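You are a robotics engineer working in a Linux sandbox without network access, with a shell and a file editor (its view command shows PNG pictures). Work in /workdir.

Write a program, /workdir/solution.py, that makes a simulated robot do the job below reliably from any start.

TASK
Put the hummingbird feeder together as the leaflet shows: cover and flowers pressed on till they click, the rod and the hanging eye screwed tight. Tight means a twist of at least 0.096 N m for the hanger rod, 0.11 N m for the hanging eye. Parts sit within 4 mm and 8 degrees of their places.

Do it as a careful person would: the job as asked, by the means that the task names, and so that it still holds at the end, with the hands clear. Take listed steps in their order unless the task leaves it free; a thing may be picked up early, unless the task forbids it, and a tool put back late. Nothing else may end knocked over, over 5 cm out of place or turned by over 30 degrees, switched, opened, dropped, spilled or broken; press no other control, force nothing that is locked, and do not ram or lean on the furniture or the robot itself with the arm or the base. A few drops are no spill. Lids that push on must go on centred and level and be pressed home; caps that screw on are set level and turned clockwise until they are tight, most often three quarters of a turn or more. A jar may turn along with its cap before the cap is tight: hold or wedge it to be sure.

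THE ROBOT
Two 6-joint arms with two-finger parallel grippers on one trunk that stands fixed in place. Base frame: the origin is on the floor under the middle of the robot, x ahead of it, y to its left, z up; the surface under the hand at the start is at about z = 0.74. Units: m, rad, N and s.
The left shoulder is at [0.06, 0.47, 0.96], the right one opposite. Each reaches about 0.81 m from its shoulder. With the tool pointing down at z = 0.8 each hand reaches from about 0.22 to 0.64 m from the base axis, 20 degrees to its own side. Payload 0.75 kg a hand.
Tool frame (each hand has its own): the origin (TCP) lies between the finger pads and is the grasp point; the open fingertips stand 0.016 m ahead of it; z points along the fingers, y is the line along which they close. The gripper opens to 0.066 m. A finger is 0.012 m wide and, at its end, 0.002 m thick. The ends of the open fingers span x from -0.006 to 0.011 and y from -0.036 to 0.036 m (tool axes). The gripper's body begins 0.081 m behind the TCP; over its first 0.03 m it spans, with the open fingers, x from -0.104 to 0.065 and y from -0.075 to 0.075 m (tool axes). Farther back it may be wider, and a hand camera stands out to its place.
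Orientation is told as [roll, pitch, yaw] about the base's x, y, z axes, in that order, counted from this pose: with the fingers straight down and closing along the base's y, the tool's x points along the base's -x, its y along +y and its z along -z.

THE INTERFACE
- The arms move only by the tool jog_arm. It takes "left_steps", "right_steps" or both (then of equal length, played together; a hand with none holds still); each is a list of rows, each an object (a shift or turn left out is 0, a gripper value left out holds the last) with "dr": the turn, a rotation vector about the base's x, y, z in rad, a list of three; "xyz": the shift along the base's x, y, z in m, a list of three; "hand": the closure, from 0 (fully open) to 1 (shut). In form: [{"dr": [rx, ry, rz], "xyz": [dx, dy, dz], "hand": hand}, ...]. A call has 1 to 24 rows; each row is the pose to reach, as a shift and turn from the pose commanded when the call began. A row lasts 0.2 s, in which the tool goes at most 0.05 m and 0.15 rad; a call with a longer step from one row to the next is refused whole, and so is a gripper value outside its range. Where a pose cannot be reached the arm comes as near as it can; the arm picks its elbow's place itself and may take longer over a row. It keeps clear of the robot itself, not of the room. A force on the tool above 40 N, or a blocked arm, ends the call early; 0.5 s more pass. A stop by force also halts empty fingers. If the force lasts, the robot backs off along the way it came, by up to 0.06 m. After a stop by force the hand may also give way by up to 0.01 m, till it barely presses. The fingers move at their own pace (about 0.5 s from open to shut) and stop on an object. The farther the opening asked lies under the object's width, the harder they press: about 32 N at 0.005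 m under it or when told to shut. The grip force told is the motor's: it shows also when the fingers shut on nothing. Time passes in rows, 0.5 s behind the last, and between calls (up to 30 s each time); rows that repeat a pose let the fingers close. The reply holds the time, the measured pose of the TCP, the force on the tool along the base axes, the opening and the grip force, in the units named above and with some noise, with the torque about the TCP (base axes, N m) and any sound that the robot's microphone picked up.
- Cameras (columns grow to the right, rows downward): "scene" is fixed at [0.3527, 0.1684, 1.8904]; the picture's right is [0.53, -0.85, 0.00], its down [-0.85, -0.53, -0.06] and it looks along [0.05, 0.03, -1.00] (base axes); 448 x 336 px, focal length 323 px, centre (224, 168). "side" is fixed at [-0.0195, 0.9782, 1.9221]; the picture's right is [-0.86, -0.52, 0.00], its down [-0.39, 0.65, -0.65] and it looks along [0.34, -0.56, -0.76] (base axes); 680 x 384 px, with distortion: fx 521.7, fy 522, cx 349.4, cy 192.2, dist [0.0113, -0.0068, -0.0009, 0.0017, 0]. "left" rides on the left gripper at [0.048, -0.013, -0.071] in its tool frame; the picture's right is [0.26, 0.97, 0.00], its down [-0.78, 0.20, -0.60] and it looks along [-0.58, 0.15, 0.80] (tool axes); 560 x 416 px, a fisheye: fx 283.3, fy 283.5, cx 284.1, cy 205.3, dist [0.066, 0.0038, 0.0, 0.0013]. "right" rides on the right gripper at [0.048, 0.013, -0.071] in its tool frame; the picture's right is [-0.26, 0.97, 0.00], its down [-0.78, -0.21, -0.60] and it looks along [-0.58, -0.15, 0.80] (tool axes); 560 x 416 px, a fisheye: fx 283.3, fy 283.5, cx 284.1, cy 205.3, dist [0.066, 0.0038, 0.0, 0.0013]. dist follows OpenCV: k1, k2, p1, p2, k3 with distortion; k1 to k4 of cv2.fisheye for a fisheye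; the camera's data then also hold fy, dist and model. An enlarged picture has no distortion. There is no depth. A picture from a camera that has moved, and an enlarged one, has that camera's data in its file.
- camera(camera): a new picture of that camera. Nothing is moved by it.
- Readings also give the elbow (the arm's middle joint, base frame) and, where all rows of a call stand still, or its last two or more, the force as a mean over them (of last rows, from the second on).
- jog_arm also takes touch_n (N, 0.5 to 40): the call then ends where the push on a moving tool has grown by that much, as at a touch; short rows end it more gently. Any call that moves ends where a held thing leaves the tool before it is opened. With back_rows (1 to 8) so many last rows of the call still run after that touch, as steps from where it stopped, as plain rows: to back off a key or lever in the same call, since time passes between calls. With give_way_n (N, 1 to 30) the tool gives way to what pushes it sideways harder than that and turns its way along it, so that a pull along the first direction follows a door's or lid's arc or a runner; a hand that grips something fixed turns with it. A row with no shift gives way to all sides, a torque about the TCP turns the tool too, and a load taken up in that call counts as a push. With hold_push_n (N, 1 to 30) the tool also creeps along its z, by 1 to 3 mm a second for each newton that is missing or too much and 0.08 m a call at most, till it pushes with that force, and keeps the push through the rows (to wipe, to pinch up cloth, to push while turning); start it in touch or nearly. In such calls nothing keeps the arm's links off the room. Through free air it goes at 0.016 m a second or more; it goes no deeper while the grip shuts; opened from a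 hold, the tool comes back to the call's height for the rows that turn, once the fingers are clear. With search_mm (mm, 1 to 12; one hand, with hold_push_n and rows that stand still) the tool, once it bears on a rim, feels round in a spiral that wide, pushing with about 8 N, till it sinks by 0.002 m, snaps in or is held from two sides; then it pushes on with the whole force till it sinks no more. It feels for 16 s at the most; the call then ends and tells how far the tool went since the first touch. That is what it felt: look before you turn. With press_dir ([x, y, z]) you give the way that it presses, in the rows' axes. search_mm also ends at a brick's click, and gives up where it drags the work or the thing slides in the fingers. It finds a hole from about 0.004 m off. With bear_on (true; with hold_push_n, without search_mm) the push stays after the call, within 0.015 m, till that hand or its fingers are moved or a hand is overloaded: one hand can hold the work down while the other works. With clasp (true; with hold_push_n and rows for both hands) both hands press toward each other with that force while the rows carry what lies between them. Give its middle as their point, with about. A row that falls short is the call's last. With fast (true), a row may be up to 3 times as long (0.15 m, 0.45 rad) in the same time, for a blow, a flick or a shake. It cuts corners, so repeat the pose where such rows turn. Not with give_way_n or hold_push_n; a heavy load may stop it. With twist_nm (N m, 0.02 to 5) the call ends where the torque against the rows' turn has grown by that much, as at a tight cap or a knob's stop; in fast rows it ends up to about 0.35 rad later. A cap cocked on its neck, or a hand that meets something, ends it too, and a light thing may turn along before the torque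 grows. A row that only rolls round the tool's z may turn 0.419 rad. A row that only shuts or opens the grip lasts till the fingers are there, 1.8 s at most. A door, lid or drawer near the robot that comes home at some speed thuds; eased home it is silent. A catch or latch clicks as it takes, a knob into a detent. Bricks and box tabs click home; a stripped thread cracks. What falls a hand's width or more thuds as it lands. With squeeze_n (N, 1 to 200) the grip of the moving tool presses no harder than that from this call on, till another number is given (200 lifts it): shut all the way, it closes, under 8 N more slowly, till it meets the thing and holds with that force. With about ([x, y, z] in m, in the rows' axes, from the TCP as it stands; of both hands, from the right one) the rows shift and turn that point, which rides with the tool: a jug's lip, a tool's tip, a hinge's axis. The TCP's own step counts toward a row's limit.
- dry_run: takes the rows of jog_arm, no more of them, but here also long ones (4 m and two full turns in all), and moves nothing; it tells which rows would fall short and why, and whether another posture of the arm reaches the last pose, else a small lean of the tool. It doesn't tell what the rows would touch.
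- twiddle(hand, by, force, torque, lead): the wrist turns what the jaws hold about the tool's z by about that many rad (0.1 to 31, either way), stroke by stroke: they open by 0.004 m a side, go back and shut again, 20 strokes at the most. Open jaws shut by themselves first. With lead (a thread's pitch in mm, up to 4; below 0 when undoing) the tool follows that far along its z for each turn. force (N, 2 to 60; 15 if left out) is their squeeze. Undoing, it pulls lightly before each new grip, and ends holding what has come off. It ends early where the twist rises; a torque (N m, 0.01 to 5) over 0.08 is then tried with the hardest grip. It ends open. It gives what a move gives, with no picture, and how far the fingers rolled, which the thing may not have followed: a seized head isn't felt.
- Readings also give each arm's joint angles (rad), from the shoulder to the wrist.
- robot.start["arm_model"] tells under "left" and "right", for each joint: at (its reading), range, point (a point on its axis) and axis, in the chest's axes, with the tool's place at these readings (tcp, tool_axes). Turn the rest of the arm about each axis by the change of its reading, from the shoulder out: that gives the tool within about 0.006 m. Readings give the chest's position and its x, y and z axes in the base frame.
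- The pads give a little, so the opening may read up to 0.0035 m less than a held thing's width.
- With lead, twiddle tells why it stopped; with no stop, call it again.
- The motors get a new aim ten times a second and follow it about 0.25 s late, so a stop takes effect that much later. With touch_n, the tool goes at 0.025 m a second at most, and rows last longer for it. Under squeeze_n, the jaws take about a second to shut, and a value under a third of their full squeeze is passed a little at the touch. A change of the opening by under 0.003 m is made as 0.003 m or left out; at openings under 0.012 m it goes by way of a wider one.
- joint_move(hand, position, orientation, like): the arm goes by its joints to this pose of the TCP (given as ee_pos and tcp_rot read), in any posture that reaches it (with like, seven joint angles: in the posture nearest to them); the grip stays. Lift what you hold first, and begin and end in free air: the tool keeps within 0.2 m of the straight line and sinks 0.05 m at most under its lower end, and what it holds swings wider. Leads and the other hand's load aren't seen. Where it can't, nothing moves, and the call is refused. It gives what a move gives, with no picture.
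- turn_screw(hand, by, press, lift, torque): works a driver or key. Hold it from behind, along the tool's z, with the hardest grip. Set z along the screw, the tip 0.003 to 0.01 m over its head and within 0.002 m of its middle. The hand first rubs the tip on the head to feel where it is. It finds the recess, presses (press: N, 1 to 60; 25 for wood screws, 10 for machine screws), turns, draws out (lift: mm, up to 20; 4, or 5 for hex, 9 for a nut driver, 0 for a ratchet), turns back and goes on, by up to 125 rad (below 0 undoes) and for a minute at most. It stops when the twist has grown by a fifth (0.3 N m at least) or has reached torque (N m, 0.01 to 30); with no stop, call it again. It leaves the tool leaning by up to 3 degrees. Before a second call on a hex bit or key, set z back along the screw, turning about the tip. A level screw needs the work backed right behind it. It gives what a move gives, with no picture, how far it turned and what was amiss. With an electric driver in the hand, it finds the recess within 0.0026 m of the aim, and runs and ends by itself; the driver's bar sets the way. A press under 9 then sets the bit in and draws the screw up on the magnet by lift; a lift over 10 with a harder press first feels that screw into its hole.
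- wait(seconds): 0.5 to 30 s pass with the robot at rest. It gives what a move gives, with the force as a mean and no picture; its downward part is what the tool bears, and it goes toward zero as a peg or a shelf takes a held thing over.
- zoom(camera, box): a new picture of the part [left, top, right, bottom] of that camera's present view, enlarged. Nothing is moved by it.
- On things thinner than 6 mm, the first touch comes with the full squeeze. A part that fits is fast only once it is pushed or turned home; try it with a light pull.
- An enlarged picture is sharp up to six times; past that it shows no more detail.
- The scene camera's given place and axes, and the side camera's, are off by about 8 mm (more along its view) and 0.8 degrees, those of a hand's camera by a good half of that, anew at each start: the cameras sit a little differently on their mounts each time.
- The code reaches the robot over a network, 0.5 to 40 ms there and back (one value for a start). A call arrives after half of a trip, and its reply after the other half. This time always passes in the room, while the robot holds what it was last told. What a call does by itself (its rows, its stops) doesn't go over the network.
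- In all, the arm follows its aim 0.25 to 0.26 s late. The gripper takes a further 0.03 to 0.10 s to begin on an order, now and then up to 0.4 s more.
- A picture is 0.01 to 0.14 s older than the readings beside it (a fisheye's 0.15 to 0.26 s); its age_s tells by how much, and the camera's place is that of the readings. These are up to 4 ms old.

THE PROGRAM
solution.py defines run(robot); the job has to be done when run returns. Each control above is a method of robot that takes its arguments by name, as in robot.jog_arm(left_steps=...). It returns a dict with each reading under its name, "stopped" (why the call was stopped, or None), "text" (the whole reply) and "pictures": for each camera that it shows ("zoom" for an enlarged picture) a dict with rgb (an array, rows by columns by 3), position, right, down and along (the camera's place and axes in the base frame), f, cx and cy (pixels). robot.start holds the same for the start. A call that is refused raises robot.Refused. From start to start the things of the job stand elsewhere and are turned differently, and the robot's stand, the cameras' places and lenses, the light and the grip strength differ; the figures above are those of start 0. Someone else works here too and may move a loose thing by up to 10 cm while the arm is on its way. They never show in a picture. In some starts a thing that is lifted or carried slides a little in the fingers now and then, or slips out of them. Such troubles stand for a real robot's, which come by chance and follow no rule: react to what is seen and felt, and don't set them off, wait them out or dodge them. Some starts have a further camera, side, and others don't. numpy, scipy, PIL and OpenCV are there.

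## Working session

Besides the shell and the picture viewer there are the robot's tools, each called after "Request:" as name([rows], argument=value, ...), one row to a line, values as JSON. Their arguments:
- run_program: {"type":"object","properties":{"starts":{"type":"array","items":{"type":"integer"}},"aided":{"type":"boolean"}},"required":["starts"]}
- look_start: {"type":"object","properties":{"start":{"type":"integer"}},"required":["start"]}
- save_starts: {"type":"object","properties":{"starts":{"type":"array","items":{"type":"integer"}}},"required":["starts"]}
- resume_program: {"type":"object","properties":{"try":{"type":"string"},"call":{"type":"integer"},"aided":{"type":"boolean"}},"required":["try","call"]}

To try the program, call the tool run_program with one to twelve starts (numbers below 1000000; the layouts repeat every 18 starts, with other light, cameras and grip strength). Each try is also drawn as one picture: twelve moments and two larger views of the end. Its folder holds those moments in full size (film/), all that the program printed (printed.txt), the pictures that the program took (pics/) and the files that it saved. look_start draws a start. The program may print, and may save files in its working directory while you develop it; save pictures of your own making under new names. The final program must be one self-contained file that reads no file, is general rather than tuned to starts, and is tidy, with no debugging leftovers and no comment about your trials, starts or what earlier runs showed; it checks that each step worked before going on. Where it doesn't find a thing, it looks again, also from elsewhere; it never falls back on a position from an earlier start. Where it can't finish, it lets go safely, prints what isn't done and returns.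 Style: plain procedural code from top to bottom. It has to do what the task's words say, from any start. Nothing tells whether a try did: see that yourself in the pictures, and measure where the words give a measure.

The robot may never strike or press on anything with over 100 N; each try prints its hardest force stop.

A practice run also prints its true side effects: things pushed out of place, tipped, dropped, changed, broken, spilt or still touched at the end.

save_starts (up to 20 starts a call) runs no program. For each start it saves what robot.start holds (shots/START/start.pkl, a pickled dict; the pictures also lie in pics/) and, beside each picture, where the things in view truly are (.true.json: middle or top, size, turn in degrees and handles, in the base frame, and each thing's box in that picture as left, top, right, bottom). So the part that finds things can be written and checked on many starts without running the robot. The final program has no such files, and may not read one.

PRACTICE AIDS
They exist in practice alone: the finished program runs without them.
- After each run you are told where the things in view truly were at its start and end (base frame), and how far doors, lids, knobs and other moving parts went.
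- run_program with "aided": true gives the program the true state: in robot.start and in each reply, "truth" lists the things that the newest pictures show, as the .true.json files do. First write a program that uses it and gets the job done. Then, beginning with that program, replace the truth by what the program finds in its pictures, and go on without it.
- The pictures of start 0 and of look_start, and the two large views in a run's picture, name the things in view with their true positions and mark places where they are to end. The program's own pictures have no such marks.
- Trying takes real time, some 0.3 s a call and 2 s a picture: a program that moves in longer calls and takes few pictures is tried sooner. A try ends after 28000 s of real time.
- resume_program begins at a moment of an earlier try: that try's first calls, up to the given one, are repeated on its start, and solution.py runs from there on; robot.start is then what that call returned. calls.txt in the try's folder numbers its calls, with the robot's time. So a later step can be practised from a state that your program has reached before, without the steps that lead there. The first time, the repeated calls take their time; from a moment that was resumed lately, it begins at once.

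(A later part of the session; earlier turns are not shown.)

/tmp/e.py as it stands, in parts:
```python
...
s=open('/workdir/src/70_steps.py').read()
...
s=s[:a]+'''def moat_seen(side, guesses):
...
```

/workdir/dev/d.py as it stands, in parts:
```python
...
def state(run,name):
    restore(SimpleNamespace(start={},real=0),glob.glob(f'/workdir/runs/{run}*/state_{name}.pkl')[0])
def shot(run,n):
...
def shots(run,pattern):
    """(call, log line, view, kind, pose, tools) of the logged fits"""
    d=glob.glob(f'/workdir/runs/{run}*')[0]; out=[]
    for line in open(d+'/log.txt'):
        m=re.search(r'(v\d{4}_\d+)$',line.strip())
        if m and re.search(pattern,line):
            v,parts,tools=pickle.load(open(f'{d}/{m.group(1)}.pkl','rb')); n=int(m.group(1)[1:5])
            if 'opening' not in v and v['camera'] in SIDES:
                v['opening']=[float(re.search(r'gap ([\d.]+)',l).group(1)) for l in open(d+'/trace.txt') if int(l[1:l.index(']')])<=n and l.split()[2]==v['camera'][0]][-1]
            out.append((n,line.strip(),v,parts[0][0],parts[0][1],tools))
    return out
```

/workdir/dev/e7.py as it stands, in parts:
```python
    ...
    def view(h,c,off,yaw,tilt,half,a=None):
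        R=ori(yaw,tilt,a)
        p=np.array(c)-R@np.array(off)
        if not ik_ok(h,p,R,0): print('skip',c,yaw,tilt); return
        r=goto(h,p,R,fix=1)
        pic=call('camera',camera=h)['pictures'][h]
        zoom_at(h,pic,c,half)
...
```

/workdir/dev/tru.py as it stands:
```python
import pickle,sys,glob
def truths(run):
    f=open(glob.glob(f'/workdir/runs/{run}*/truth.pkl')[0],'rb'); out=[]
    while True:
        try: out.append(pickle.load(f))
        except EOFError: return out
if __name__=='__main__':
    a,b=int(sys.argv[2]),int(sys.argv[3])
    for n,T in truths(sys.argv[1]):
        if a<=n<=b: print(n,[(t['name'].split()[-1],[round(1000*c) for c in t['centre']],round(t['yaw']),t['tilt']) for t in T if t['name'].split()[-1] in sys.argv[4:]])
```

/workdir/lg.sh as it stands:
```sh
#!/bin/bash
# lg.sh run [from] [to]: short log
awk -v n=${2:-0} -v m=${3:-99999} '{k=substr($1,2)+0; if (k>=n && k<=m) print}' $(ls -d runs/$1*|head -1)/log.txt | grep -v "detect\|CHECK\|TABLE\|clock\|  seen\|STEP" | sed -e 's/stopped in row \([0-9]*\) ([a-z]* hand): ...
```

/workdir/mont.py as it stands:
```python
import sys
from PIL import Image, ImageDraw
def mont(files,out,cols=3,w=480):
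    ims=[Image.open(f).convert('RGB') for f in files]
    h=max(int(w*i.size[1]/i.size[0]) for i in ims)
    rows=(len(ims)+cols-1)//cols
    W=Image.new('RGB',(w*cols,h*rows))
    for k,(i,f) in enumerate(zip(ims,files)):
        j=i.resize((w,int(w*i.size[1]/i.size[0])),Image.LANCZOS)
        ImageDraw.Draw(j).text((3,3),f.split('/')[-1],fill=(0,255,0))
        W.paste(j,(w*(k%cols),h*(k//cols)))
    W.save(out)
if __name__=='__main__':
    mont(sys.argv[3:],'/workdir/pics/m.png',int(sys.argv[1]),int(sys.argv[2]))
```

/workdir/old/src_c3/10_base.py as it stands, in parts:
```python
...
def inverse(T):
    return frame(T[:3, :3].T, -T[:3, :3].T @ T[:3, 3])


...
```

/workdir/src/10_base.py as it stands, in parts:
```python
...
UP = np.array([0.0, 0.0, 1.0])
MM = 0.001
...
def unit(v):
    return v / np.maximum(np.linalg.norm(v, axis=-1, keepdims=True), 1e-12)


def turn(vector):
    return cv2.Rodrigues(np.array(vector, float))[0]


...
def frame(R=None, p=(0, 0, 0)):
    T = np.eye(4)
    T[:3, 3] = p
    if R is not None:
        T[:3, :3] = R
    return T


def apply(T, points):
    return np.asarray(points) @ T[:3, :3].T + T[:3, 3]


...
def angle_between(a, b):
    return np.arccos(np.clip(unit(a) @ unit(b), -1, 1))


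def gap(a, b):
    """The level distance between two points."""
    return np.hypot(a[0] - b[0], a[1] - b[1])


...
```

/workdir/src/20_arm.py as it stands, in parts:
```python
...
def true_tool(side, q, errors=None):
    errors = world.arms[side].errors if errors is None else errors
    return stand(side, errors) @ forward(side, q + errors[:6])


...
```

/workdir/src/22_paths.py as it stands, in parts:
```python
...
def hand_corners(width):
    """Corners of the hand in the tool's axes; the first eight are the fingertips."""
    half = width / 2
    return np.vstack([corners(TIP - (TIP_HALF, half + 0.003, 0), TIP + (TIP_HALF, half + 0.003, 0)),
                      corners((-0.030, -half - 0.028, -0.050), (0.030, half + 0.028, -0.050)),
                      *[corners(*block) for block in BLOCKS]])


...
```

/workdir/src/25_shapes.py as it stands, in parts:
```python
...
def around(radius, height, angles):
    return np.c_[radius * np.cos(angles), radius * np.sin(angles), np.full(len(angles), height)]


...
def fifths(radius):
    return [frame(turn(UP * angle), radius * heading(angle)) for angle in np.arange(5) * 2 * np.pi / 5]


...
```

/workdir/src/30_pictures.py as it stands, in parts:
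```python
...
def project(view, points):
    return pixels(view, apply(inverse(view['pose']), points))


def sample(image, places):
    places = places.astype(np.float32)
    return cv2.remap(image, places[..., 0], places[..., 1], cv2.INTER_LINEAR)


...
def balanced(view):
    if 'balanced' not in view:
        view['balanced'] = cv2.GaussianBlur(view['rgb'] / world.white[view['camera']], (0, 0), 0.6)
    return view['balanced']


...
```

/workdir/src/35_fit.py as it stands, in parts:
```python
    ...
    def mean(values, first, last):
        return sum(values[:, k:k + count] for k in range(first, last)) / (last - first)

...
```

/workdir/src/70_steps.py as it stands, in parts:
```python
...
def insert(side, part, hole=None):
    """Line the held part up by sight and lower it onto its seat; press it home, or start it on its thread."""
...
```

View /workdir/pics/m.png

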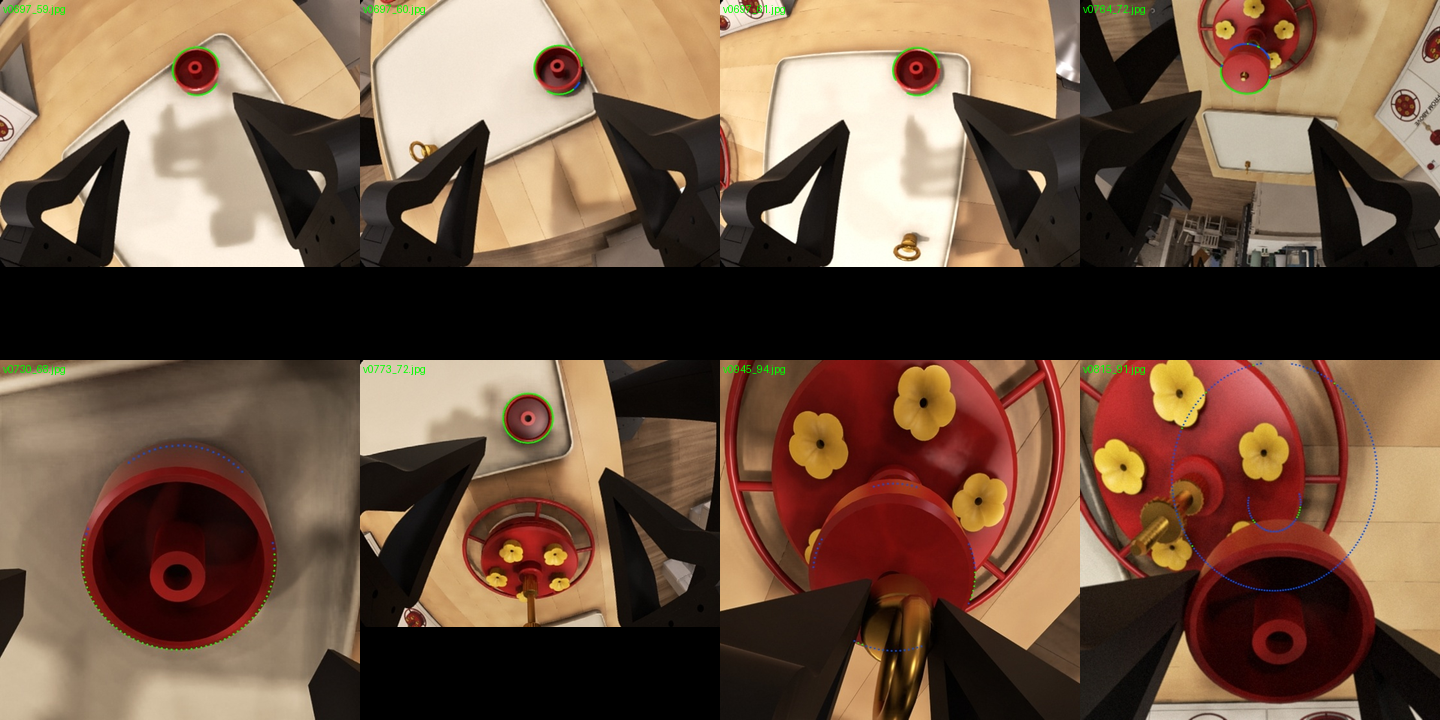

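```bash
cd /workdir; cat > dev/p4.py <<'EOF'
from d import *
from tru import truths
np.set_printoptions(precision=1,suppress=True)
run=sys.argv[1]; lo,hi=(int(sys.argv[2]),int(sys.argv[3])) if len(sys.argv)>2 else (0,9999)
state(run,'03'); TT=dict(truths(run)); S=shots(run,'locate')
L=open(glob.glob(f'/workdir/runs/{run}*')[0]+'/log.txt').read().splitlines()
for a,b in zip(S,S[1:]):
    if a[3]=='flower' and b[3]=='cover' and b[0]-a[0]==2 and a[0] in TT and lo<=a[0]<=hi:
        T=TT[b[0]]; fl=apply(a[4],(0,0,.0105))
        tf=min([t for t in T if 'flower' in t['name']],key=lambda t:np.linalg.norm(t['centre']-fl)); tc=[t for t in T if 'cover' in t['name']][0]
        C=frame(turn(UP*np.radians(tc['yaw']-90)),tc['centre'])
        th=min([apply(C,f[:3,3]) for f in fifths(.044)],key=lambda p:gap(p,fl))
        h=min([apply(b[4],f[:3,3]+.0135*UP) for f in fifths(.044)],key=lambda p:gap(p,fl))
        cam=a[2]['pose'][:3,3]; fw=unit((fl-cam)*(1,1,0)); B=np.array([fw,np.cross(UP,fw),UP])*1000
        ef=B@(fl-tf['centre']); eh=B@(h-th); dy=(np.degrees(np.arctan2(b[4][1,0],b[4][0,0]))-tc['yaw']+90+36)%72-36
        i=L.index(b[1]); nxt=[re.sub(r' +',' ',l.split('lower')[1]) for l in L[i+1:i+4] if ' lower ' in l][:1]
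        print(a[0],a[1].split()[3:5],b[1].split()[4],'ray',round(np.degrees(angle_between(fl-cam,-UP))),'fl',ef,'hole',eh,'rel',ef-eh,'tilt',round(np.degrees(np.arccos(a[4][2,2]))),tf['tilt'],'dyaw',round(dy,1),*nxt)
EOF
cd dev; python3 p4.py 048_start22 300 460 | cut -c1-190; python3 p4.py 048_start25 267 790 | cut -c1-190
```

```text
316 ['0.31', '0.53'] 0.46 ray 30 fl [-0.6 -1.2  1.4] hole [-1.3 -1.  -0.7] rel [ 0.7 -0.2  2.1] tilt 5 5 dyaw -0.4  10.4 [ 0.48 -0.74 0.77] [-7.3, 5.0, 2.8]
325 ['0.36', '0.36'] 0.47 ray 31 fl [-1.4 -1.4  0.1] hole [-4.4 -4.4  0.5] rel [ 3.   3.  -0.4] tilt 2 1 dyaw 2.2
332 ['0.51', '0.51'] 0.4 ray 29 fl [-1.4 -0.6  0.4] hole [-0.9 -0.6 -0.7] rel [-0.5 -0.   1.1] tilt 1 2 dyaw -0.2  10.8 [0.27 0.16 0.15] [-7.0, 3.9, 2.3]
341 ['0.48', '0.48'] 0.44 ray 31 fl [-1.5 -1.5  0.4] hole [-4.8 -4.5  1. ] rel [ 3.3  3.1 -0.6] tilt 2 1 dyaw 2.5
348 ['0.48', '0.48'] 0.35 ray 29 fl [-1.4 -0.9  0.1] hole [-5.3 -4.4  1.8] rel [ 3.9  3.5 -1.7] tilt 1 2 dyaw 2.5  10.0 [ 0.08 -1.79 2.93] [-8.1, 5.2, 6.4]
358 ['0.53', '0.53'] 0.33 ray 30 fl [-1.2 -1.4  0. ] hole [-6.  -4.8  1.9] rel [ 4.8  3.5 -1.9] tilt 0 1 dyaw 2.9  9.9 [ 0.67 -1.24 2.88] [-7.6, 5.0, 6.2]
368 ['0.55', '0.55'] 0.35 ray 31 fl [-1.2 -0.6  0.6] hole [-5.6 -4.7  2. ] rel [ 4.3  4.1 -1.4] tilt 0 1 dyaw 2.8  10.5 [ 0.39 -0.3 2.82] [-8.8, 4.6, 4.6]
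377 ['0.48', '0.48'] 0.34 ray 31 fl [-2.1 -0.4  0.6] hole [-7.2 -6.8  3.4] rel [ 5.1  6.4 -2.7] tilt 0 1 dyaw 4.7  9.7 [-0.81 -0.9 1.36] [-6.4, 4.6, 5.2]
385 ['0.46', '0.46'] 0.43 ray 31 fl [-1.8 -1.1  0.1] hole [-6.6 -6.1  2.1] rel [ 4.9  5.  -2. ] tilt 1 1 dyaw 3.0
390 ['0.44', '0.44'] 0.42 ray 31 fl [-0.7 -0.9 -0. ] hole [-5.5 -5.7  2.1] rel [ 4.8  4.8 -2.1] tilt 1 1 dyaw 3.0
395 ['0.42', '0.42'] 0.42 ray 32 fl [-1.2 -0.8  1. ] hole [-6.1 -5.9  2. ] rel [ 4.9  5.1 -1. ] tilt 2 2 dyaw 3.2
400 ['0.42', '0.42'] 0.42 ray 33 fl [-1.1 -0.9  0.8] hole [-5.6 -5.   1.3] rel [ 4.6  4.  -0.4] tilt 3 2 dyaw 2.4
407 ['0.41', '0.41'] 0.46 ray 32 fl [-0.9 -0.9  1.1] hole [-6.9 -5.4  2.2] rel [ 6.   4.5 -1.1] tilt 0 1 dyaw 3.1  9.6 [ 0.65 -0.49 2.5 ] [-7.6, 5.4, 5.9]
416 ['0.35', '0.35'] 0.46 ray 33 fl [-1.4 -1.1  0.2] hole [-5.7 -5.4  1.7] rel [ 4.2  4.3 -1.5] tilt 1 1 dyaw 2.6
423 ['0.49', '0.49'] 0.36 ray 32 fl [-0.9 -1.7  1.4] hole [-6.5 -6.8  2.7] rel [ 5.7  5.1 -1.4] tilt 0 1 dyaw 4.1  9.2 [ 0.08 -1.27 1.91] [-7.9, 5.2, 4.2]
432 ['0.41', '0.41'] 0.48 ray 33 fl [-1.5 -0.7 -0. ] hole [-7.  -6.7  2.1] rel [ 5.6  6.1 -2.1] tilt 1 1 dyaw 3.5
284 ['0.67', '0.67'] 0.58 ray 30 fl [ 3.4 -4.4  1.4] hole [ 2.5 -4.3 -0.1] rel [ 0.9 -0.2  1.5] tilt 1 4 dyaw -0.4  9.2 [ 1.85 -0.05 4.6 ] [-7.7, 7.4, 5.1]
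295 ['0.59', '0.59'] 0.51 ray 29 fl [ 0.2 -5.9  1. ] hole [-0.1 -5.7  0.5] rel [ 0.3 -0.2  0.6] tilt 1 3 dyaw -0.6  10.5 [ 2.55 -0.94 4.21] [-10.0, 7.7, 5.9]
303 ['0.52', '0.52'] 0.54 ray 29 fl [ 0.7 -5.3  0.5] hole [ 0.3 -4.7  0.5] rel [ 0.4 -0.6  0. ] tilt 0 2 dyaw -0.5  10.1 [ 0.5 -0.11 3.76] [-8.8, 7.7, 6.5]
311 ['0.57', '0.57'] 0.52 ray 29 fl [ 0.3 -4.7  1.9] hole [-0.1 -5.   0.2] rel [0.4 0.3 1.7] tilt 1 2 dyaw -0.8  9.5 [ 1.45 -0.47 4.87] [-10.9, 8.0, 6.7]
319 ['0.6', '0.6'] 0.55 ray 29 fl [ 0.  -4.8  1.8] hole [ 0.2 -4.9  0.3] rel [-0.2  0.1  1.6] tilt 1 2 dyaw -0.8  8.2 [ 0.22 0.19 -0.18] [-6.2, 4.8, 2.7]
327 ['0.54', '0.54'] 0.4 ray 30 fl [ 0.4 -4.6  0.9] hole [ 1.  -4.9 -0.8] rel [-0.6  0.3  1.7] tilt 1 2 dyaw -0.6
332 ['0.54', '0.54'] 0.36 ray 30 fl [ 0.2 -5.5  0.7] hole [-0.1 -5.2 -0.8] rel [ 0.3 -0.2  1.5] tilt 2 2 dyaw -0.5
337 ['0.48', '0.48'] 0.37 ray 32 fl [ 0.4 -5.2  0.5] hole [ 0.3 -4.7 -1.4] rel [ 0.1 -0.5  1.9] tilt 3 3 dyaw -0.6
342 ['0.46', '0.46'] 0.36 ray 33 fl [ 0.6 -5.3  0.4] hole [ 0.7 -4.9 -1.5] rel [-0.  -0.4  1.9] tilt 4 4 dyaw -0.5
349 ['0.57', '0.57'] 0.55 ray 28 fl [ 0.3 -5.8  0.7] hole [ 0.7 -5.5  0.3] rel [-0.4 -0.3  0.4] tilt 1 2 dyaw -0.7  8.0 [ 0.22 -0.57 -1.01] [-8.6, 6.6, 1.5]
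358 ['0.54', '0.54'] 0.43 ray 30 fl [ 0.6 -5.6  1.1] hole [ 1.1 -5.2 -1. ] rel [-0.5 -0.4  2.1] tilt 1 1 dyaw -0.9
363 ['0.33', '0.33'] 0.39 ray 31 fl [ 0.5 -5.4  1. ] hole [ 0.9 -5.2 -1. ] rel [-0.5 -0.3  2. ] tilt 2 2 dyaw -0.9
368 ['0.49', '0.49'] 0.33 ray 32 fl [ 0.5 -5.3  0.9] hole [ 0.9 -5.1 -0.9] rel [-0.5 -0.2  1.8] tilt 3 3 dyaw -0.8
373 ['0.48', '0.48'] 0.36 ray 33 fl [ 0.5 -5.1  0.8] hole [ 0.5 -5.5 -1.3] rel [-0.   0.4  2.1] tilt 4 4 dyaw -0.8
380 ['0.55', '0.55'] 0.55 ray 28 fl [ 0.6 -5.1  1.5] hole [ 0.4 -5.   0.4] rel [ 0.2 -0.1  1.1] tilt 1 2 dyaw -0.6  8.3 [ 2.04 -1.93 4.61] [-8.3, 9.0, 7.2]
389 ['0.53', '0.53'] 0.56 ray 29 fl [ 1.  -5.   0.9] hole [ 0.4 -5.   0.3] rel [ 0.6 -0.   0.7] tilt 0 2 dyaw -0.7  6.7 [-0.56 -1.77 5.12] [-9.7, 6.4, 8.7]
437 ['0.73', '0.73'] 0.66 ray 37 fl [-1.8 -4.9  1.8] hole [-1.7 -4.9 -0.4] rel [-0.1  0.   2.1] tilt 1 0 dyaw -0.8  8.7 [-0. 0.18 1.56] [-6.6, 5.1, 2.1]
505 ['0.66', '0.66'] 0.7 ray 28 fl [-1.7 -4.2  1.2] hole [-1.4 -4.1 -0.3] rel [-0.3 -0.1  1.5] tilt 1 0 dyaw -0.1  10.0 [ 1.07 -0.84 4.82] [-6.2, 5.9, 9.3]
516 ['0.2', '0.43'] 0.3 ray 27 fl [ 1.8 -4.   2.1] hole [ 1.2 -4.6  0.7] rel [0.6 0.5 1.4] tilt 10 12 dyaw -0.2
521 ['0.55', '0.55'] 0.39 ray 37 fl [ 1.3 -3.9  0.9] hole [ 1.6 -4.3  0.6] rel [-0.3  0.4  0.3] tilt 0 1 dyaw -0.3  9.2 [0.16 0.29 4.3 ] [-7.0, 6.7, 8.8]
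529 ['0.3', '0.53'] 0.37 ray 36 fl [ 1.6 -4.5  1.9] hole [ 2.  -4.   0.9] rel [-0.4 -0.5  1. ] tilt 5 6 dyaw -0.5
534 ['0.49', '0.49'] 0.35 ray 41 fl [ 2.6 -3.4  1.4] hole [ 2.9 -3.3  0.7] rel [-0.3 -0.2  0.7] tilt 1 2 dyaw -0.2  8.5 [-0.29 0.33 0.84] [-5.9, 4.6, 1.8]
599 ['0.38', '0.57'] 0.51 ray 29 fl [-0.1 -4.7  2. ] hole [-1.2 -4.3  0.4] rel [ 1.1 -0.4  1.5] tilt 2 1 dyaw -0.6  9.0 [-0.45 -0.25 0.78] [-5.1, 5.1, 3.3]
607 ['0.51', '0.51'] 0.32 ray 30 fl [-0.5 -4.6  0.6] hole [-2.1 -4.6  0.2] rel [1.6 0.1 0.4] tilt 2 0 dyaw -0.9
612 ['0.4', '0.4'] 0.31 ray 31 fl [-1.4 -4.4  0.7] hole [-1.6 -4.7  0.4] rel [0.2 0.3 0.2] tilt 2 1 dyaw -0.9
617 ['0.5', '0.5'] 0.28 ray 32 fl [-1.  -4.2  0.8] hole [-1.1 -4.3  0. ] rel [0.  0.1 0.8] tilt 3 2 dyaw -0.8
622 ['0.49', '0.49'] 0.28 ray 33 fl [-0.6 -4.4  0.9] hole [-1.4 -5.1  0.4] rel [0.8 0.7 0.4] tilt 4 3 dyaw -0.9
633 ['0.41', '0.41'] 0.43 ray 29 fl [-3.2 -3.1  1.3] hole [-4.5 -2.9 -0.1] rel [ 1.3 -0.2  1.4] tilt 1 2 dyaw -0.2  9.8 [ 0.68 -0.88 1.11] [-4.1, 4.5, 2.2]
641 ['0.43', '0.43'] 0.32 ray 30 fl [-3.6 -3.6  1.1] hole [-5.2 -5.7  1. ] rel [1.6 2.1 0.2] tilt 1 0 dyaw 1.3
646 ['0.42', '0.42'] 0.34 ray 31 fl [-3.2 -3.   0.8] hole [-5.1 -5.3  0.3] rel [1.9 2.3 0.5] tilt 2 1 dyaw 0.7
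651 ['0.52', '0.52'] 0.39 ray 32 fl [-2.9 -3.2  0.9] hole [-4.9 -5.1  0.5] rel [1.9 1.9 0.3] tilt 4 2 dyaw 1.2
656 ['0.47', '0.47'] 0.38 ray 33 fl [-3.7 -3.6  0.8] hole [-4.7 -5.6  0.3] rel [1.  2.  0.4] tilt 4 3 dyaw 1.3
663 ['0.47', '0.47'] 0.34 ray 29 fl [-3.9 -3.1  1.3] hole [-3.7 -2.7 -0. ] rel [-0.2 -0.4  1.3] tilt 1 2 dyaw -0.4  10.9 [ 0.84 0.75 -0.33] [-5.9, 6.2, 2.3]
672 ['0.51', '0.51'] 0.33 ray 31 fl [-4.  -3.2  1.1] hole [-5.7 -6.1  0.8] rel [1.8 2.9 0.3] tilt 2 0 dyaw 1.9
677 ['0.41', '0.41'] 0.33 ray 31 fl [-3.7 -2.8  0.9] hole [-4.7 -4.4  0.4] rel [1.  1.5 0.5] tilt 2 1 dyaw 0.6
682 ['0.47', '0.47'] 0.34 ray 32 fl [-3.  -3.3  0.9] hole [-4.3 -3.9 -0.2] rel [1.3 0.6 1.1] tilt 4 2 dyaw 0.2
687 ['0.41', '0.41'] 0.37 ray 33 fl [-2.9 -3.7  0.9] hole [-4.7 -5.3  0.2] rel [1.8 1.5 0.7] tilt 4 2 dyaw 0.9
694 ['0.44', '0.44'] 0.37 ray 29 fl [-4.3 -2.9  0.5] hole [-4.3 -2.4 -0.1] rel [ 0.1 -0.5  0.6] tilt 2 3 dyaw -0.3  10.7 [ 0.86 -0.66 4.74] [-7.6, 6.7, 9.5]
703 ['0.36', '0.36'] 0.34 ray 30 fl [-3.5 -2.5  1.6] hole [-3.9 -3.2  0. ] rel [0.4 0.7 1.6] tilt 1 1 dyaw -0.2  9.5 [ 0.99 -0.74 4.11] [-7.4, 8.3, 6.6]
711 ['0.37', '0.37'] 0.33 ray 31 fl [-4.  -2.9  1.6] hole [-3.3 -3.4 -0. ] rel [-0.7  0.5  1.6] tilt 0 1 dyaw -0.1  7.9 [ 1.78 -0.85 5. ] [-7.4, 7.9, 9.9]
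719 ['0.32', '0.32'] 0.36 ray 31 fl [-3.2 -3.7  1.1] hole [-3.2 -3.4 -0.4] rel [-0.  -0.3  1.5] tilt 0 1 dyaw -0.6  8.4 [-0.13 -0.76 -0.26] [-5.5, 7.2, 3.8]
727 ['0.36', '0.36'] 0.34 ray 31 fl [-3.5 -3.2  1.3] hole [-4.8 -4.8  0.6] rel [1.4 1.7 0.7] tilt 2 0 dyaw 1.3
732 ['0.38', '0.38'] 0.38 ray 32 fl [-3.5 -2.9  1.1] hole [-5.1 -5.6  0.4] rel [1.6 2.7 0.7] tilt 3 1 dyaw 1.6
737 ['0.41', '0.41'] 0.38 ray 33 fl [-2.9 -3.3  1.4] hole [-3.9 -5.1  0.2] rel [1.  1.9 1.2] tilt 4 2 dyaw 1.2
744 ['0.49', '0.49'] 0.38 ray 29 fl [-4.2 -2.5  1.7] hole [-3.8 -2.7  0. ] rel [-0.5  0.2  1.6] tilt 1 2 dyaw -0.4  9.7 [ 0.24 0.19 -0.45] [-6.3, 5.8, 1.9]
753 ['0.39', '0.39'] 0.38 ray 31 fl [-4.1 -3.   1.3] hole [-4.  -4.  -0.4] rel [-0.1  1.   1.7] tilt 2 0 dyaw 0.3
758 ['0.44', '0.44'] 0.36 ray 32 fl [-3.9 -3.3  1.5] hole [-4.4 -3.9 -0.5] rel [0.6 0.5 1.9] tilt 3 1 dyaw 0.1
763 ['0.37', '0.37'] 0.36 ray 32 fl [-3.1 -2.7  0.5] hole [-3.4 -4.2 -0.7] rel [0.3 1.5 1.1] tilt 4 2 dyaw 0.2
768 ['0.38', '0.38'] 0.38 ray 33 fl [-3.7 -2.8  0.6] hole [-3.9 -4.1 -0.8] rel [0.1 1.3 1.4] tilt 5 3 dyaw 0.0
```

```bash
cd /workdir; ./lg.sh 048_start25 319 345 | grep -v locate; ./lg.sh 048_start25 599 626 | grep -v locate;  ./lg.sh 048_start25 437 450 | grep -v locate; python3 - <<'EOF'
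import sys; sys.path.insert(0,'dev')
from tru import truths
import numpy as np
for n,T in truths('048_start25'):
    if n in (327,332,337,342,607,612,617,622):
        c=[t for t in T if 'cover' in t['name']][0]; f=min([t for t in T if 'flower' in t['name'] and t['centre'][2]>.77],key=lambda t:-t['centre'][2])
        print(n,c['centre'],c['tilt'],f['centre'],f['tilt'])
EOF
R=runs/048_start22; python3 mont.py 3 460 $R/v0318*.jpg $R/v0327*.jpg $R/v0350*.jpg runs/048_start25/v0342*.jpg runs/048_start25/v0344*.jpg runs/048_start25/v0643*.jpg
```

```text
[321] miss [-0.06 0.32 19.37] 0.48173432889650963
[323] lower 8.2 [ 0.22 0.19 -0.18] [-6.2, 4.8, 2.7]
[324] lower 3.8 [ 0.93 -0.51 2.32] [-8.8, 8.3, 4.5]
[325] press 10 {} [ 0.42 -0.64 -0.07] None [2.9, -2.4, 12.3] []
[329] rests [-0.14 -1.03 1.7 ] 0.940405547447901
[330] press 17 {} [ 0.07 -0.03 -0.07] None [3.6, -3.2, 18.3] []
[334] rests [-0.11 -0.99 1.58] 1.6541088733000515
[335] press 24 {} [-0.17 0.12 -0.11] None [3.9, -5.4, 25.1] []
[339] rests [-0.83 -0.64 2.09] 3.196591695434457
[340] press 30 {} [ 0. -0. -0.09] None [5.2, -4.0, 31.9] []
[344] rests [-0.63 -0.45 1.89] 4.37886408716605
[345] press 1 {} [-0.3 0.04 0.44] None [-5.1, 5.2, 6.2] []
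[345] z [ 1.67 -1.48 1.29] False
[601] miss [-0.84 1.45 21.6 ] 1.7354825909892238
[603] lower 9.0 [-0.45 -0.25 0.78] [-5.1, 5.1, 3.3]
[604] lower 4.8 [ 0.39 -0.61 2.31] [-6.1, 5.3, 3.1]
[605] press 10 {} [ 1.73 -1.2 -0.68] None [-2.5, 0.2, 12.6] []
[609] rests [ 0.9 -1.03 0.52] 1.828543911608853
[610] press 17 {} [ 0.07 -0.04 -0.14] None [1.0, -2.2, 20.1] []
[614] rests [ 0.89 -0.93 0.02] 2.3148071958345087
[615] press 24 {} [ 0.01 -0.02 0.15] None [1.0, -2.7, 25.2] []
[619] rests [ 0.43 -1. 0.63] 3.097455630045622
[620] press 30 {} [-0.06 0.12 0.03] None [2.0, -2.9, 33.6] []
[624] rests [ 0.11 -0.56 0.61] 4.382148842050345
[625] press 1 {} [-0.23 0.24 -0.04] None [-3.8, 3.1, 5.0] []
[625] z [ 2.44 -1.89 1.02] False
[439] miss [ 1.47 -0.24 21.61] 0.9492470103834658
[442] lower 8.7 [-0. 0.18 1.56] [-6.6, 5.1, 2.1]
[443] lower 5.6 [ 2.13 -1.1 2.95] [-3.3, 2.6, 3.7]
[444] press 10 {} [ 1.26 -0.43 -1.41] None [-1.5, 0.3, 13.3] ['heard: snap']
[445] press 1 {} [-0.78 0.62 0.15] None [-4.7, 3.8, 3.6] ['heard: snap']
[445] z [ 2.6 -0.92 0.69] True
327 [0.417, 0.161, 0.781] 0 [0.445, 0.126, 0.782] 2
332 [0.418, 0.161, 0.781] 0 [0.446, 0.126, 0.782] 2
337 [0.418, 0.16, 0.781] 0 [0.446, 0.126, 0.782] 3
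342 [0.418, 0.16, 0.781] 0 [0.446, 0.126, 0.782] 4
607 [0.421, 0.159, 0.781] 0 [0.378, 0.17, 0.782] 1
612 [0.421, 0.159, 0.781] 0 [0.379, 0.169, 0.782] 1
617 [0.421, 0.159, 0.781] 0 [0.379, 0.169, 0.782] 2
622 [0.422, 0.159, 0.781] 0 [0.379, 0.169, 0.782] 3
```

View /workdir/pics/m.png

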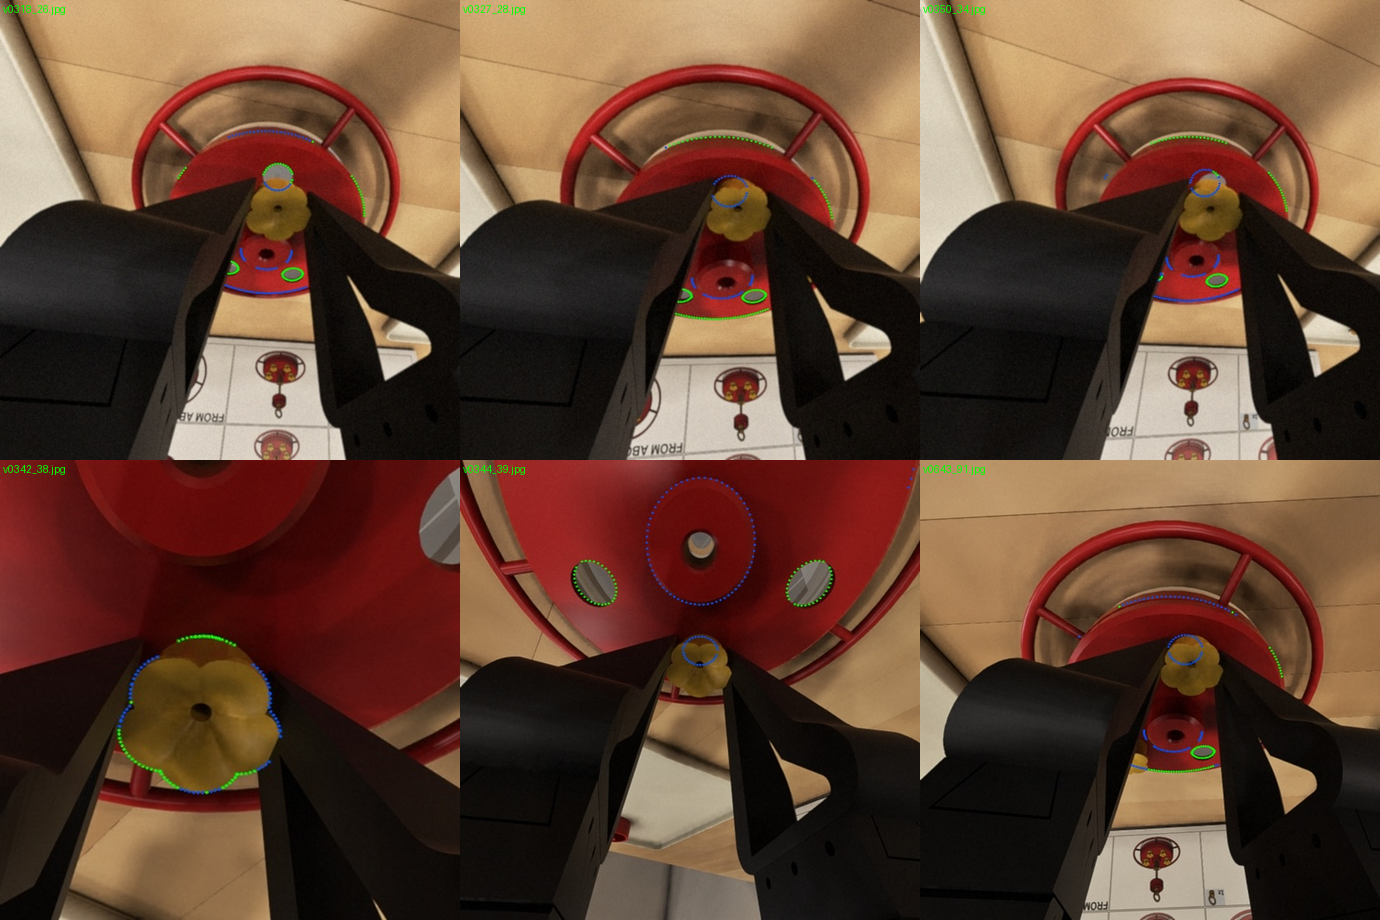

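```bash
cd /workdir/dev; cat > p10.py <<'EOF'
from d import *
np.set_printoptions(precision=1,suppress=True)
for run in sys.argv[1:]:
    state(run,'03'); L=open(glob.glob(f'/workdir/runs/{run}*')[0]+'/log.txt').read().splitlines()
    S={s[1]:s for s in shots(run,'locate flower')}; out=[]
    for i,l in enumerate(L):
        w=l.split()
        if w[1]=='TAKE': kind=w[2]; lean=w[4]
        if w[1]=='grip' and kind=='flower': g=float(l.split(']')[1].split()[-1]); op=l.split(']')[2].split()[0]
        if l.strip() in S: last=S[l.strip()]
        if w[1]=='miss' and kind=='flower':
            v,pose=last[2],last[4]; hand=true_tool(v['camera'],v['joints']); tips=apply(inverse(pose)@hand,hand_corners(.026)[:8])
            depth=21-1000*tips[:,2].min()
        if w[1]=='z' and kind=='flower':
            j=i-1; f=[]
            while L[j].split()[1] not in ('miss',):
                if L[j].split()[1]=='press': f.append(L[j].split()[2])
                j-=1
            if f: out.append(f'{w[0]} l{lean} g{g:.1f} o{op[-3:]} d{depth:.1f} {max(map(int,f))}N {w[-1][0]}')
    print(run,' | '.join(out))
EOF
python3 p10.py 048_start{18,19,21,22,25,26}
```

```text
048_start18 [286] l0.0 g-0.9 o252 d11.1 10N T | [322] l0.0 g-1.0 o252 d11.0 1N T | [359] l10 g-1.0 o255 d10.4 10N T | [412] l0.0 g-0.6 o241 d13.5 10N T | [455] l10 g-1.0 o252 d11.1 10N T
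048_start19 [274] l0.0 g-0.0 o253 d10.1 10N T | [312] l10 g-1.6 o253 d11.3 10N T | [357] l20 g-2.1 o253 d12.0 10N T | [422] l0.0 g-0.8 o253 d11.2 10N T | [485] l0.0 g-1.6 o253 d11.8 10N T
048_start21 [294] l0.0 g-1.7 o254 d11.0 10N T | [333] l0.0 g-0.8 o254 d10.7 10N T | [372] l10 g-0.3 o254 d9.7 10N T | [411] l10 g-1.0 o254 d10.5 10N T | [483] l0.0 g-0.3 o254 d10.1 17N T
048_start22 [286] l0.0 g-1.5 o253 d11.5 10N T | [328] l0.0 g-2.5 o243 d15.3 10N F | [344] l0.0 g-2.5 o243 d15.4 10N F | [403] l0.0 g-2.5 o243 d15.9 30N F | [419] l0.0 g-2.5 o243 d16.2 10N F | [435] l0.0 g-2.5 o243 d16.4 10N F | [488] l0.0 g-2.3 o243 d13.4 1N T | [524] l0.0 g0.5 o253 d9.0 10N T | [563] l0.0 g-2.8 o243 d13.5 10N T | [602] l20 g-1.0 o253 d11.6 10N T
048_start25 [345] l0.0 g-1.8 o242 d15.3 30N F | [376] l0.0 g-1.8 o242 d15.3 30N F | [445] l10 g-0.0 o254 d10.3 10N T | [542] l0.0 g0.0 o254 d12.2 10N T | [625] l0.0 g-1.4 o239 d14.9 30N F | [659] l0.0 g-1.4 o239 d15.2 30N F | [690] l0.0 g-1.4 o239 d15.4 30N F | [740] l0.0 g-1.4 o239 d15.5 24N F | [771] l0.0 g-1.4 o239 d15.5 30N F | [821] l0.0 g-0.1 o254 d10.3 10N T | [884] l0.0 g-1.8 o245 d14.1 10N T | [921] l0.0 g-0.3 o254 d10.0 10N T
048_start26 [334] l20 g-0.1 o254 d11.0 10N T | [373] l10 g-1.2 o254 d11.7 10N T | [415] l20 g0.3 o254 d10.0 1N T | [478] l10 g-0.8 o254 d11.1 10N T | [542] l10 g-0.8 o254 d11.2 10N T
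```

```bash
cd /workdir/dev; cat > p11.py <<'EOF'
from d import *
from tru import truths
np.set_printoptions(precision=1,suppress=True)
rows=[]
for run in sys.argv[1:]:
  state(run,'03'); TT=dict(truths(run)); S=shots(run,'locate')
  for p,a,b in zip(S,S[1:],S[2:]):
    if p[3]=='flower' and a[3]=='flower' and b[3]=='cover' and b[0]-a[0]==2 and a[0] in TT:
        T=TT[b[0]]; fl=apply(a[4],(0,0,.0105))
        tf=min([t for t in T if 'flower' in t['name']],key=lambda t:np.linalg.norm(t['centre']-fl)); tc=[t for t in T if 'cover' in t['name']][0]
        C=frame(turn(UP*np.radians(tc['yaw']-90)),tc['centre'])
        th=min([apply(C,f[:3,3]) for f in fifths(.044)],key=lambda p:gap(p,fl))
        h=min([apply(b[4],f[:3,3]+.0135*UP) for f in fifths(.044)],key=lambda p:gap(p,fl))
        cam=a[2]['pose'][:3,3]; fw=unit((fl-cam)*(1,1,0)); B=np.array([fw,np.cross(UP,fw),UP])*1000
        e=B@(fl-tf['centre'])-B@(h-th)
        rows.append((np.degrees(angle_between(-fw,(tc['centre']-th)*(1,1,0))),*e,float(b[1].split()[4]),float(a[1].split()[4])))
r=np.array(rows); np.set_printoptions(precision=2)
for lo,hi in ((0,45),(45,90),(90,135),(135,181)):
    q=r[(r[:,0]>=lo)&(r[:,0]<hi)]; print(lo,len(q),q[:,1:].mean(0),q[:,1:].std(0))
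EOF
python3 p11.py 048_start{18,19,21,22,25,26}
cat > p12.py <<'EOF'
from d import *
from tru import truths
np.set_printoptions(precision=2,suppress=True)
def hollow(view,pose):
    out=[]
    for z,way in ((20.9,1),(0,-1)):
        c=way*pose[:3,2]@unit(view['pose'][:3,3]-apply(pose,(0,0,z*MM)))
        a=np.arange(36)*np.pi/18
        pts=np.array([around(r,z,a) for r in np.arange(12,24.1,.5)])*MM
        g=sample(balanced(view),project(view,apply(pose,pts.reshape(-1,3))).reshape(len(pts),36,2))[...,0]
        if c>.2: out.append((z,round(c,2),round(float(np.median(g[:-5].min(0)/g[-5:].max(0))),2)))
    return out
for run in sys.argv[1:]:
    state(run,'03'); TT=truths(run); print(run)
    for n,l,v,k,pose,tools in shots(run,'locate moat|  seen'):
        if k=='moat' and ('seen' in l or float(l.split()[4])>.22):
            t=[t for m,T in TT if m<=n for t in T if 'moat' in t['name']][-1]
            if pose[2,2]<-.7: pose=pose@frame(turn([np.pi,0,0]),(0,0,.0209))
            print(f'{n}{"s" if "seen" in l else ""} T{t["tilt"]}',*[f'{z:.0f}:{c}:{d}' for z,c,d in hollow(v,pose)],end=' | ')
    print()
EOF
python3 p12.py 048_start{18,19,22,25,26}
```

```text
0 14 [-0.02 -0.17  1.66  0.53  0.66] [0.54 0.36 0.51 0.07 0.06]
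45 4 [ 0.21 -0.3   1.26  0.54  0.6 ] [0.25 0.41 0.74 0.06 0.04]
90 5 [ 0.36 -0.29  0.65  0.68  0.63] [0.4  0.66 1.27 0.09 0.06]
135 10 [ 0.29 -0.3   1.13  0.43  0.54] [0.87 0.47 1.3  0.06 0.07]
048_start18
627 T0 21:0.61:0.29 | 639 T0 21:0.24:0.25 | 646 T0 21:0.59:0.22 | 654 T0 21:0.91:0.22 | 666 T0 21:0.81:0.26 | 676 T0 21:0.81:0.26 | 690s T0 21:1.0:0.51 | 690s T0 21:0.85:0.25 | 690s T0 21:0.84:0.31 | 
048_start19
647 T0 21:0.67:0.25 | 674s T0 21:0.7:0.95 | 674s T0 21:0.66:0.88 | 674s T0 21:0.28:0.71 | 697s T0 21:0.92:0.37 | 697s T0 21:0.91:0.27 | 697s T0 21:0.92:0.35 | 701 T0 21:0.99:0.25 | 712 T90 0:0.97:0.27 | 720 T90 0:0.86:0.23 | 729 T90 21:0.75:0.82 | 741 T179 21:0.93:0.99 | 750 T179 21:0.93:0.98 | 764s T180 21:1.0:0.97 | 764s T180 21:0.83:0.97 | 764s T180 21:0.83:1.0 | 
048_start22
775 T0 21:0.81:0.24 | 786 T0 21:0.6:0.34 | 793 T0 21:0.81:0.3 | 802 T0 21:0.92:0.24 | 813 T0 21:0.83:0.29 | 821 T0 21:0.83:0.27 | 829 T0 21:0.93:0.21 | 843 T0 21:0.93:0.21 | 855 T0 21:0.82:0.22 | 866 T1 21:0.81:0.26 | 880s T0 21:1.0:0.51 | 880s T0 21:0.86:0.26 | 880s T0 21:0.87:0.28 | 
048_start25
1085 T0 21:0.92:0.28 | 1097 T0 21:0.82:0.36 | 1105 T0 21:0.9:0.31 | 1114 T0 21:0.92:0.25 | 1127 T0 21:0.82:0.27 | 1137 T0 21:0.82:0.28 | 1151s T0 21:1.0:0.47 | 1151s T0 21:0.84:0.29 | 1151s T0 21:0.86:0.22 | 
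048_start26
702 T0 21:0.8:0.25 | 714 T0 21:0.56:0.34 | 721 T0 21:0.81:0.28 | 730 T0 21:0.87:0.26 | 754s T0 21:0.98:0.89 | 754s T0 21:0.76:0.82 | 754s T0 21:0.79:0.77 | 773s T0 21:1.0:0.48 | 773s T0 21:0.87:0.22 | 773s T0 21:0.86:0.36 | 781 T0 21:0.99:0.38 | 792 T89 0:0.97:0.31 | 799 T90 0:0.82:0.25 | 808 T90 21:0.7:0.83 | 820 T179 21:0.91:1.0 | 831 T179 21:0.91:1.0 | 847s T180 21:1.0:1.0 | 847s T180 21:0.86:0.97 | 847s T180 21:0.84:0.99 | 
```

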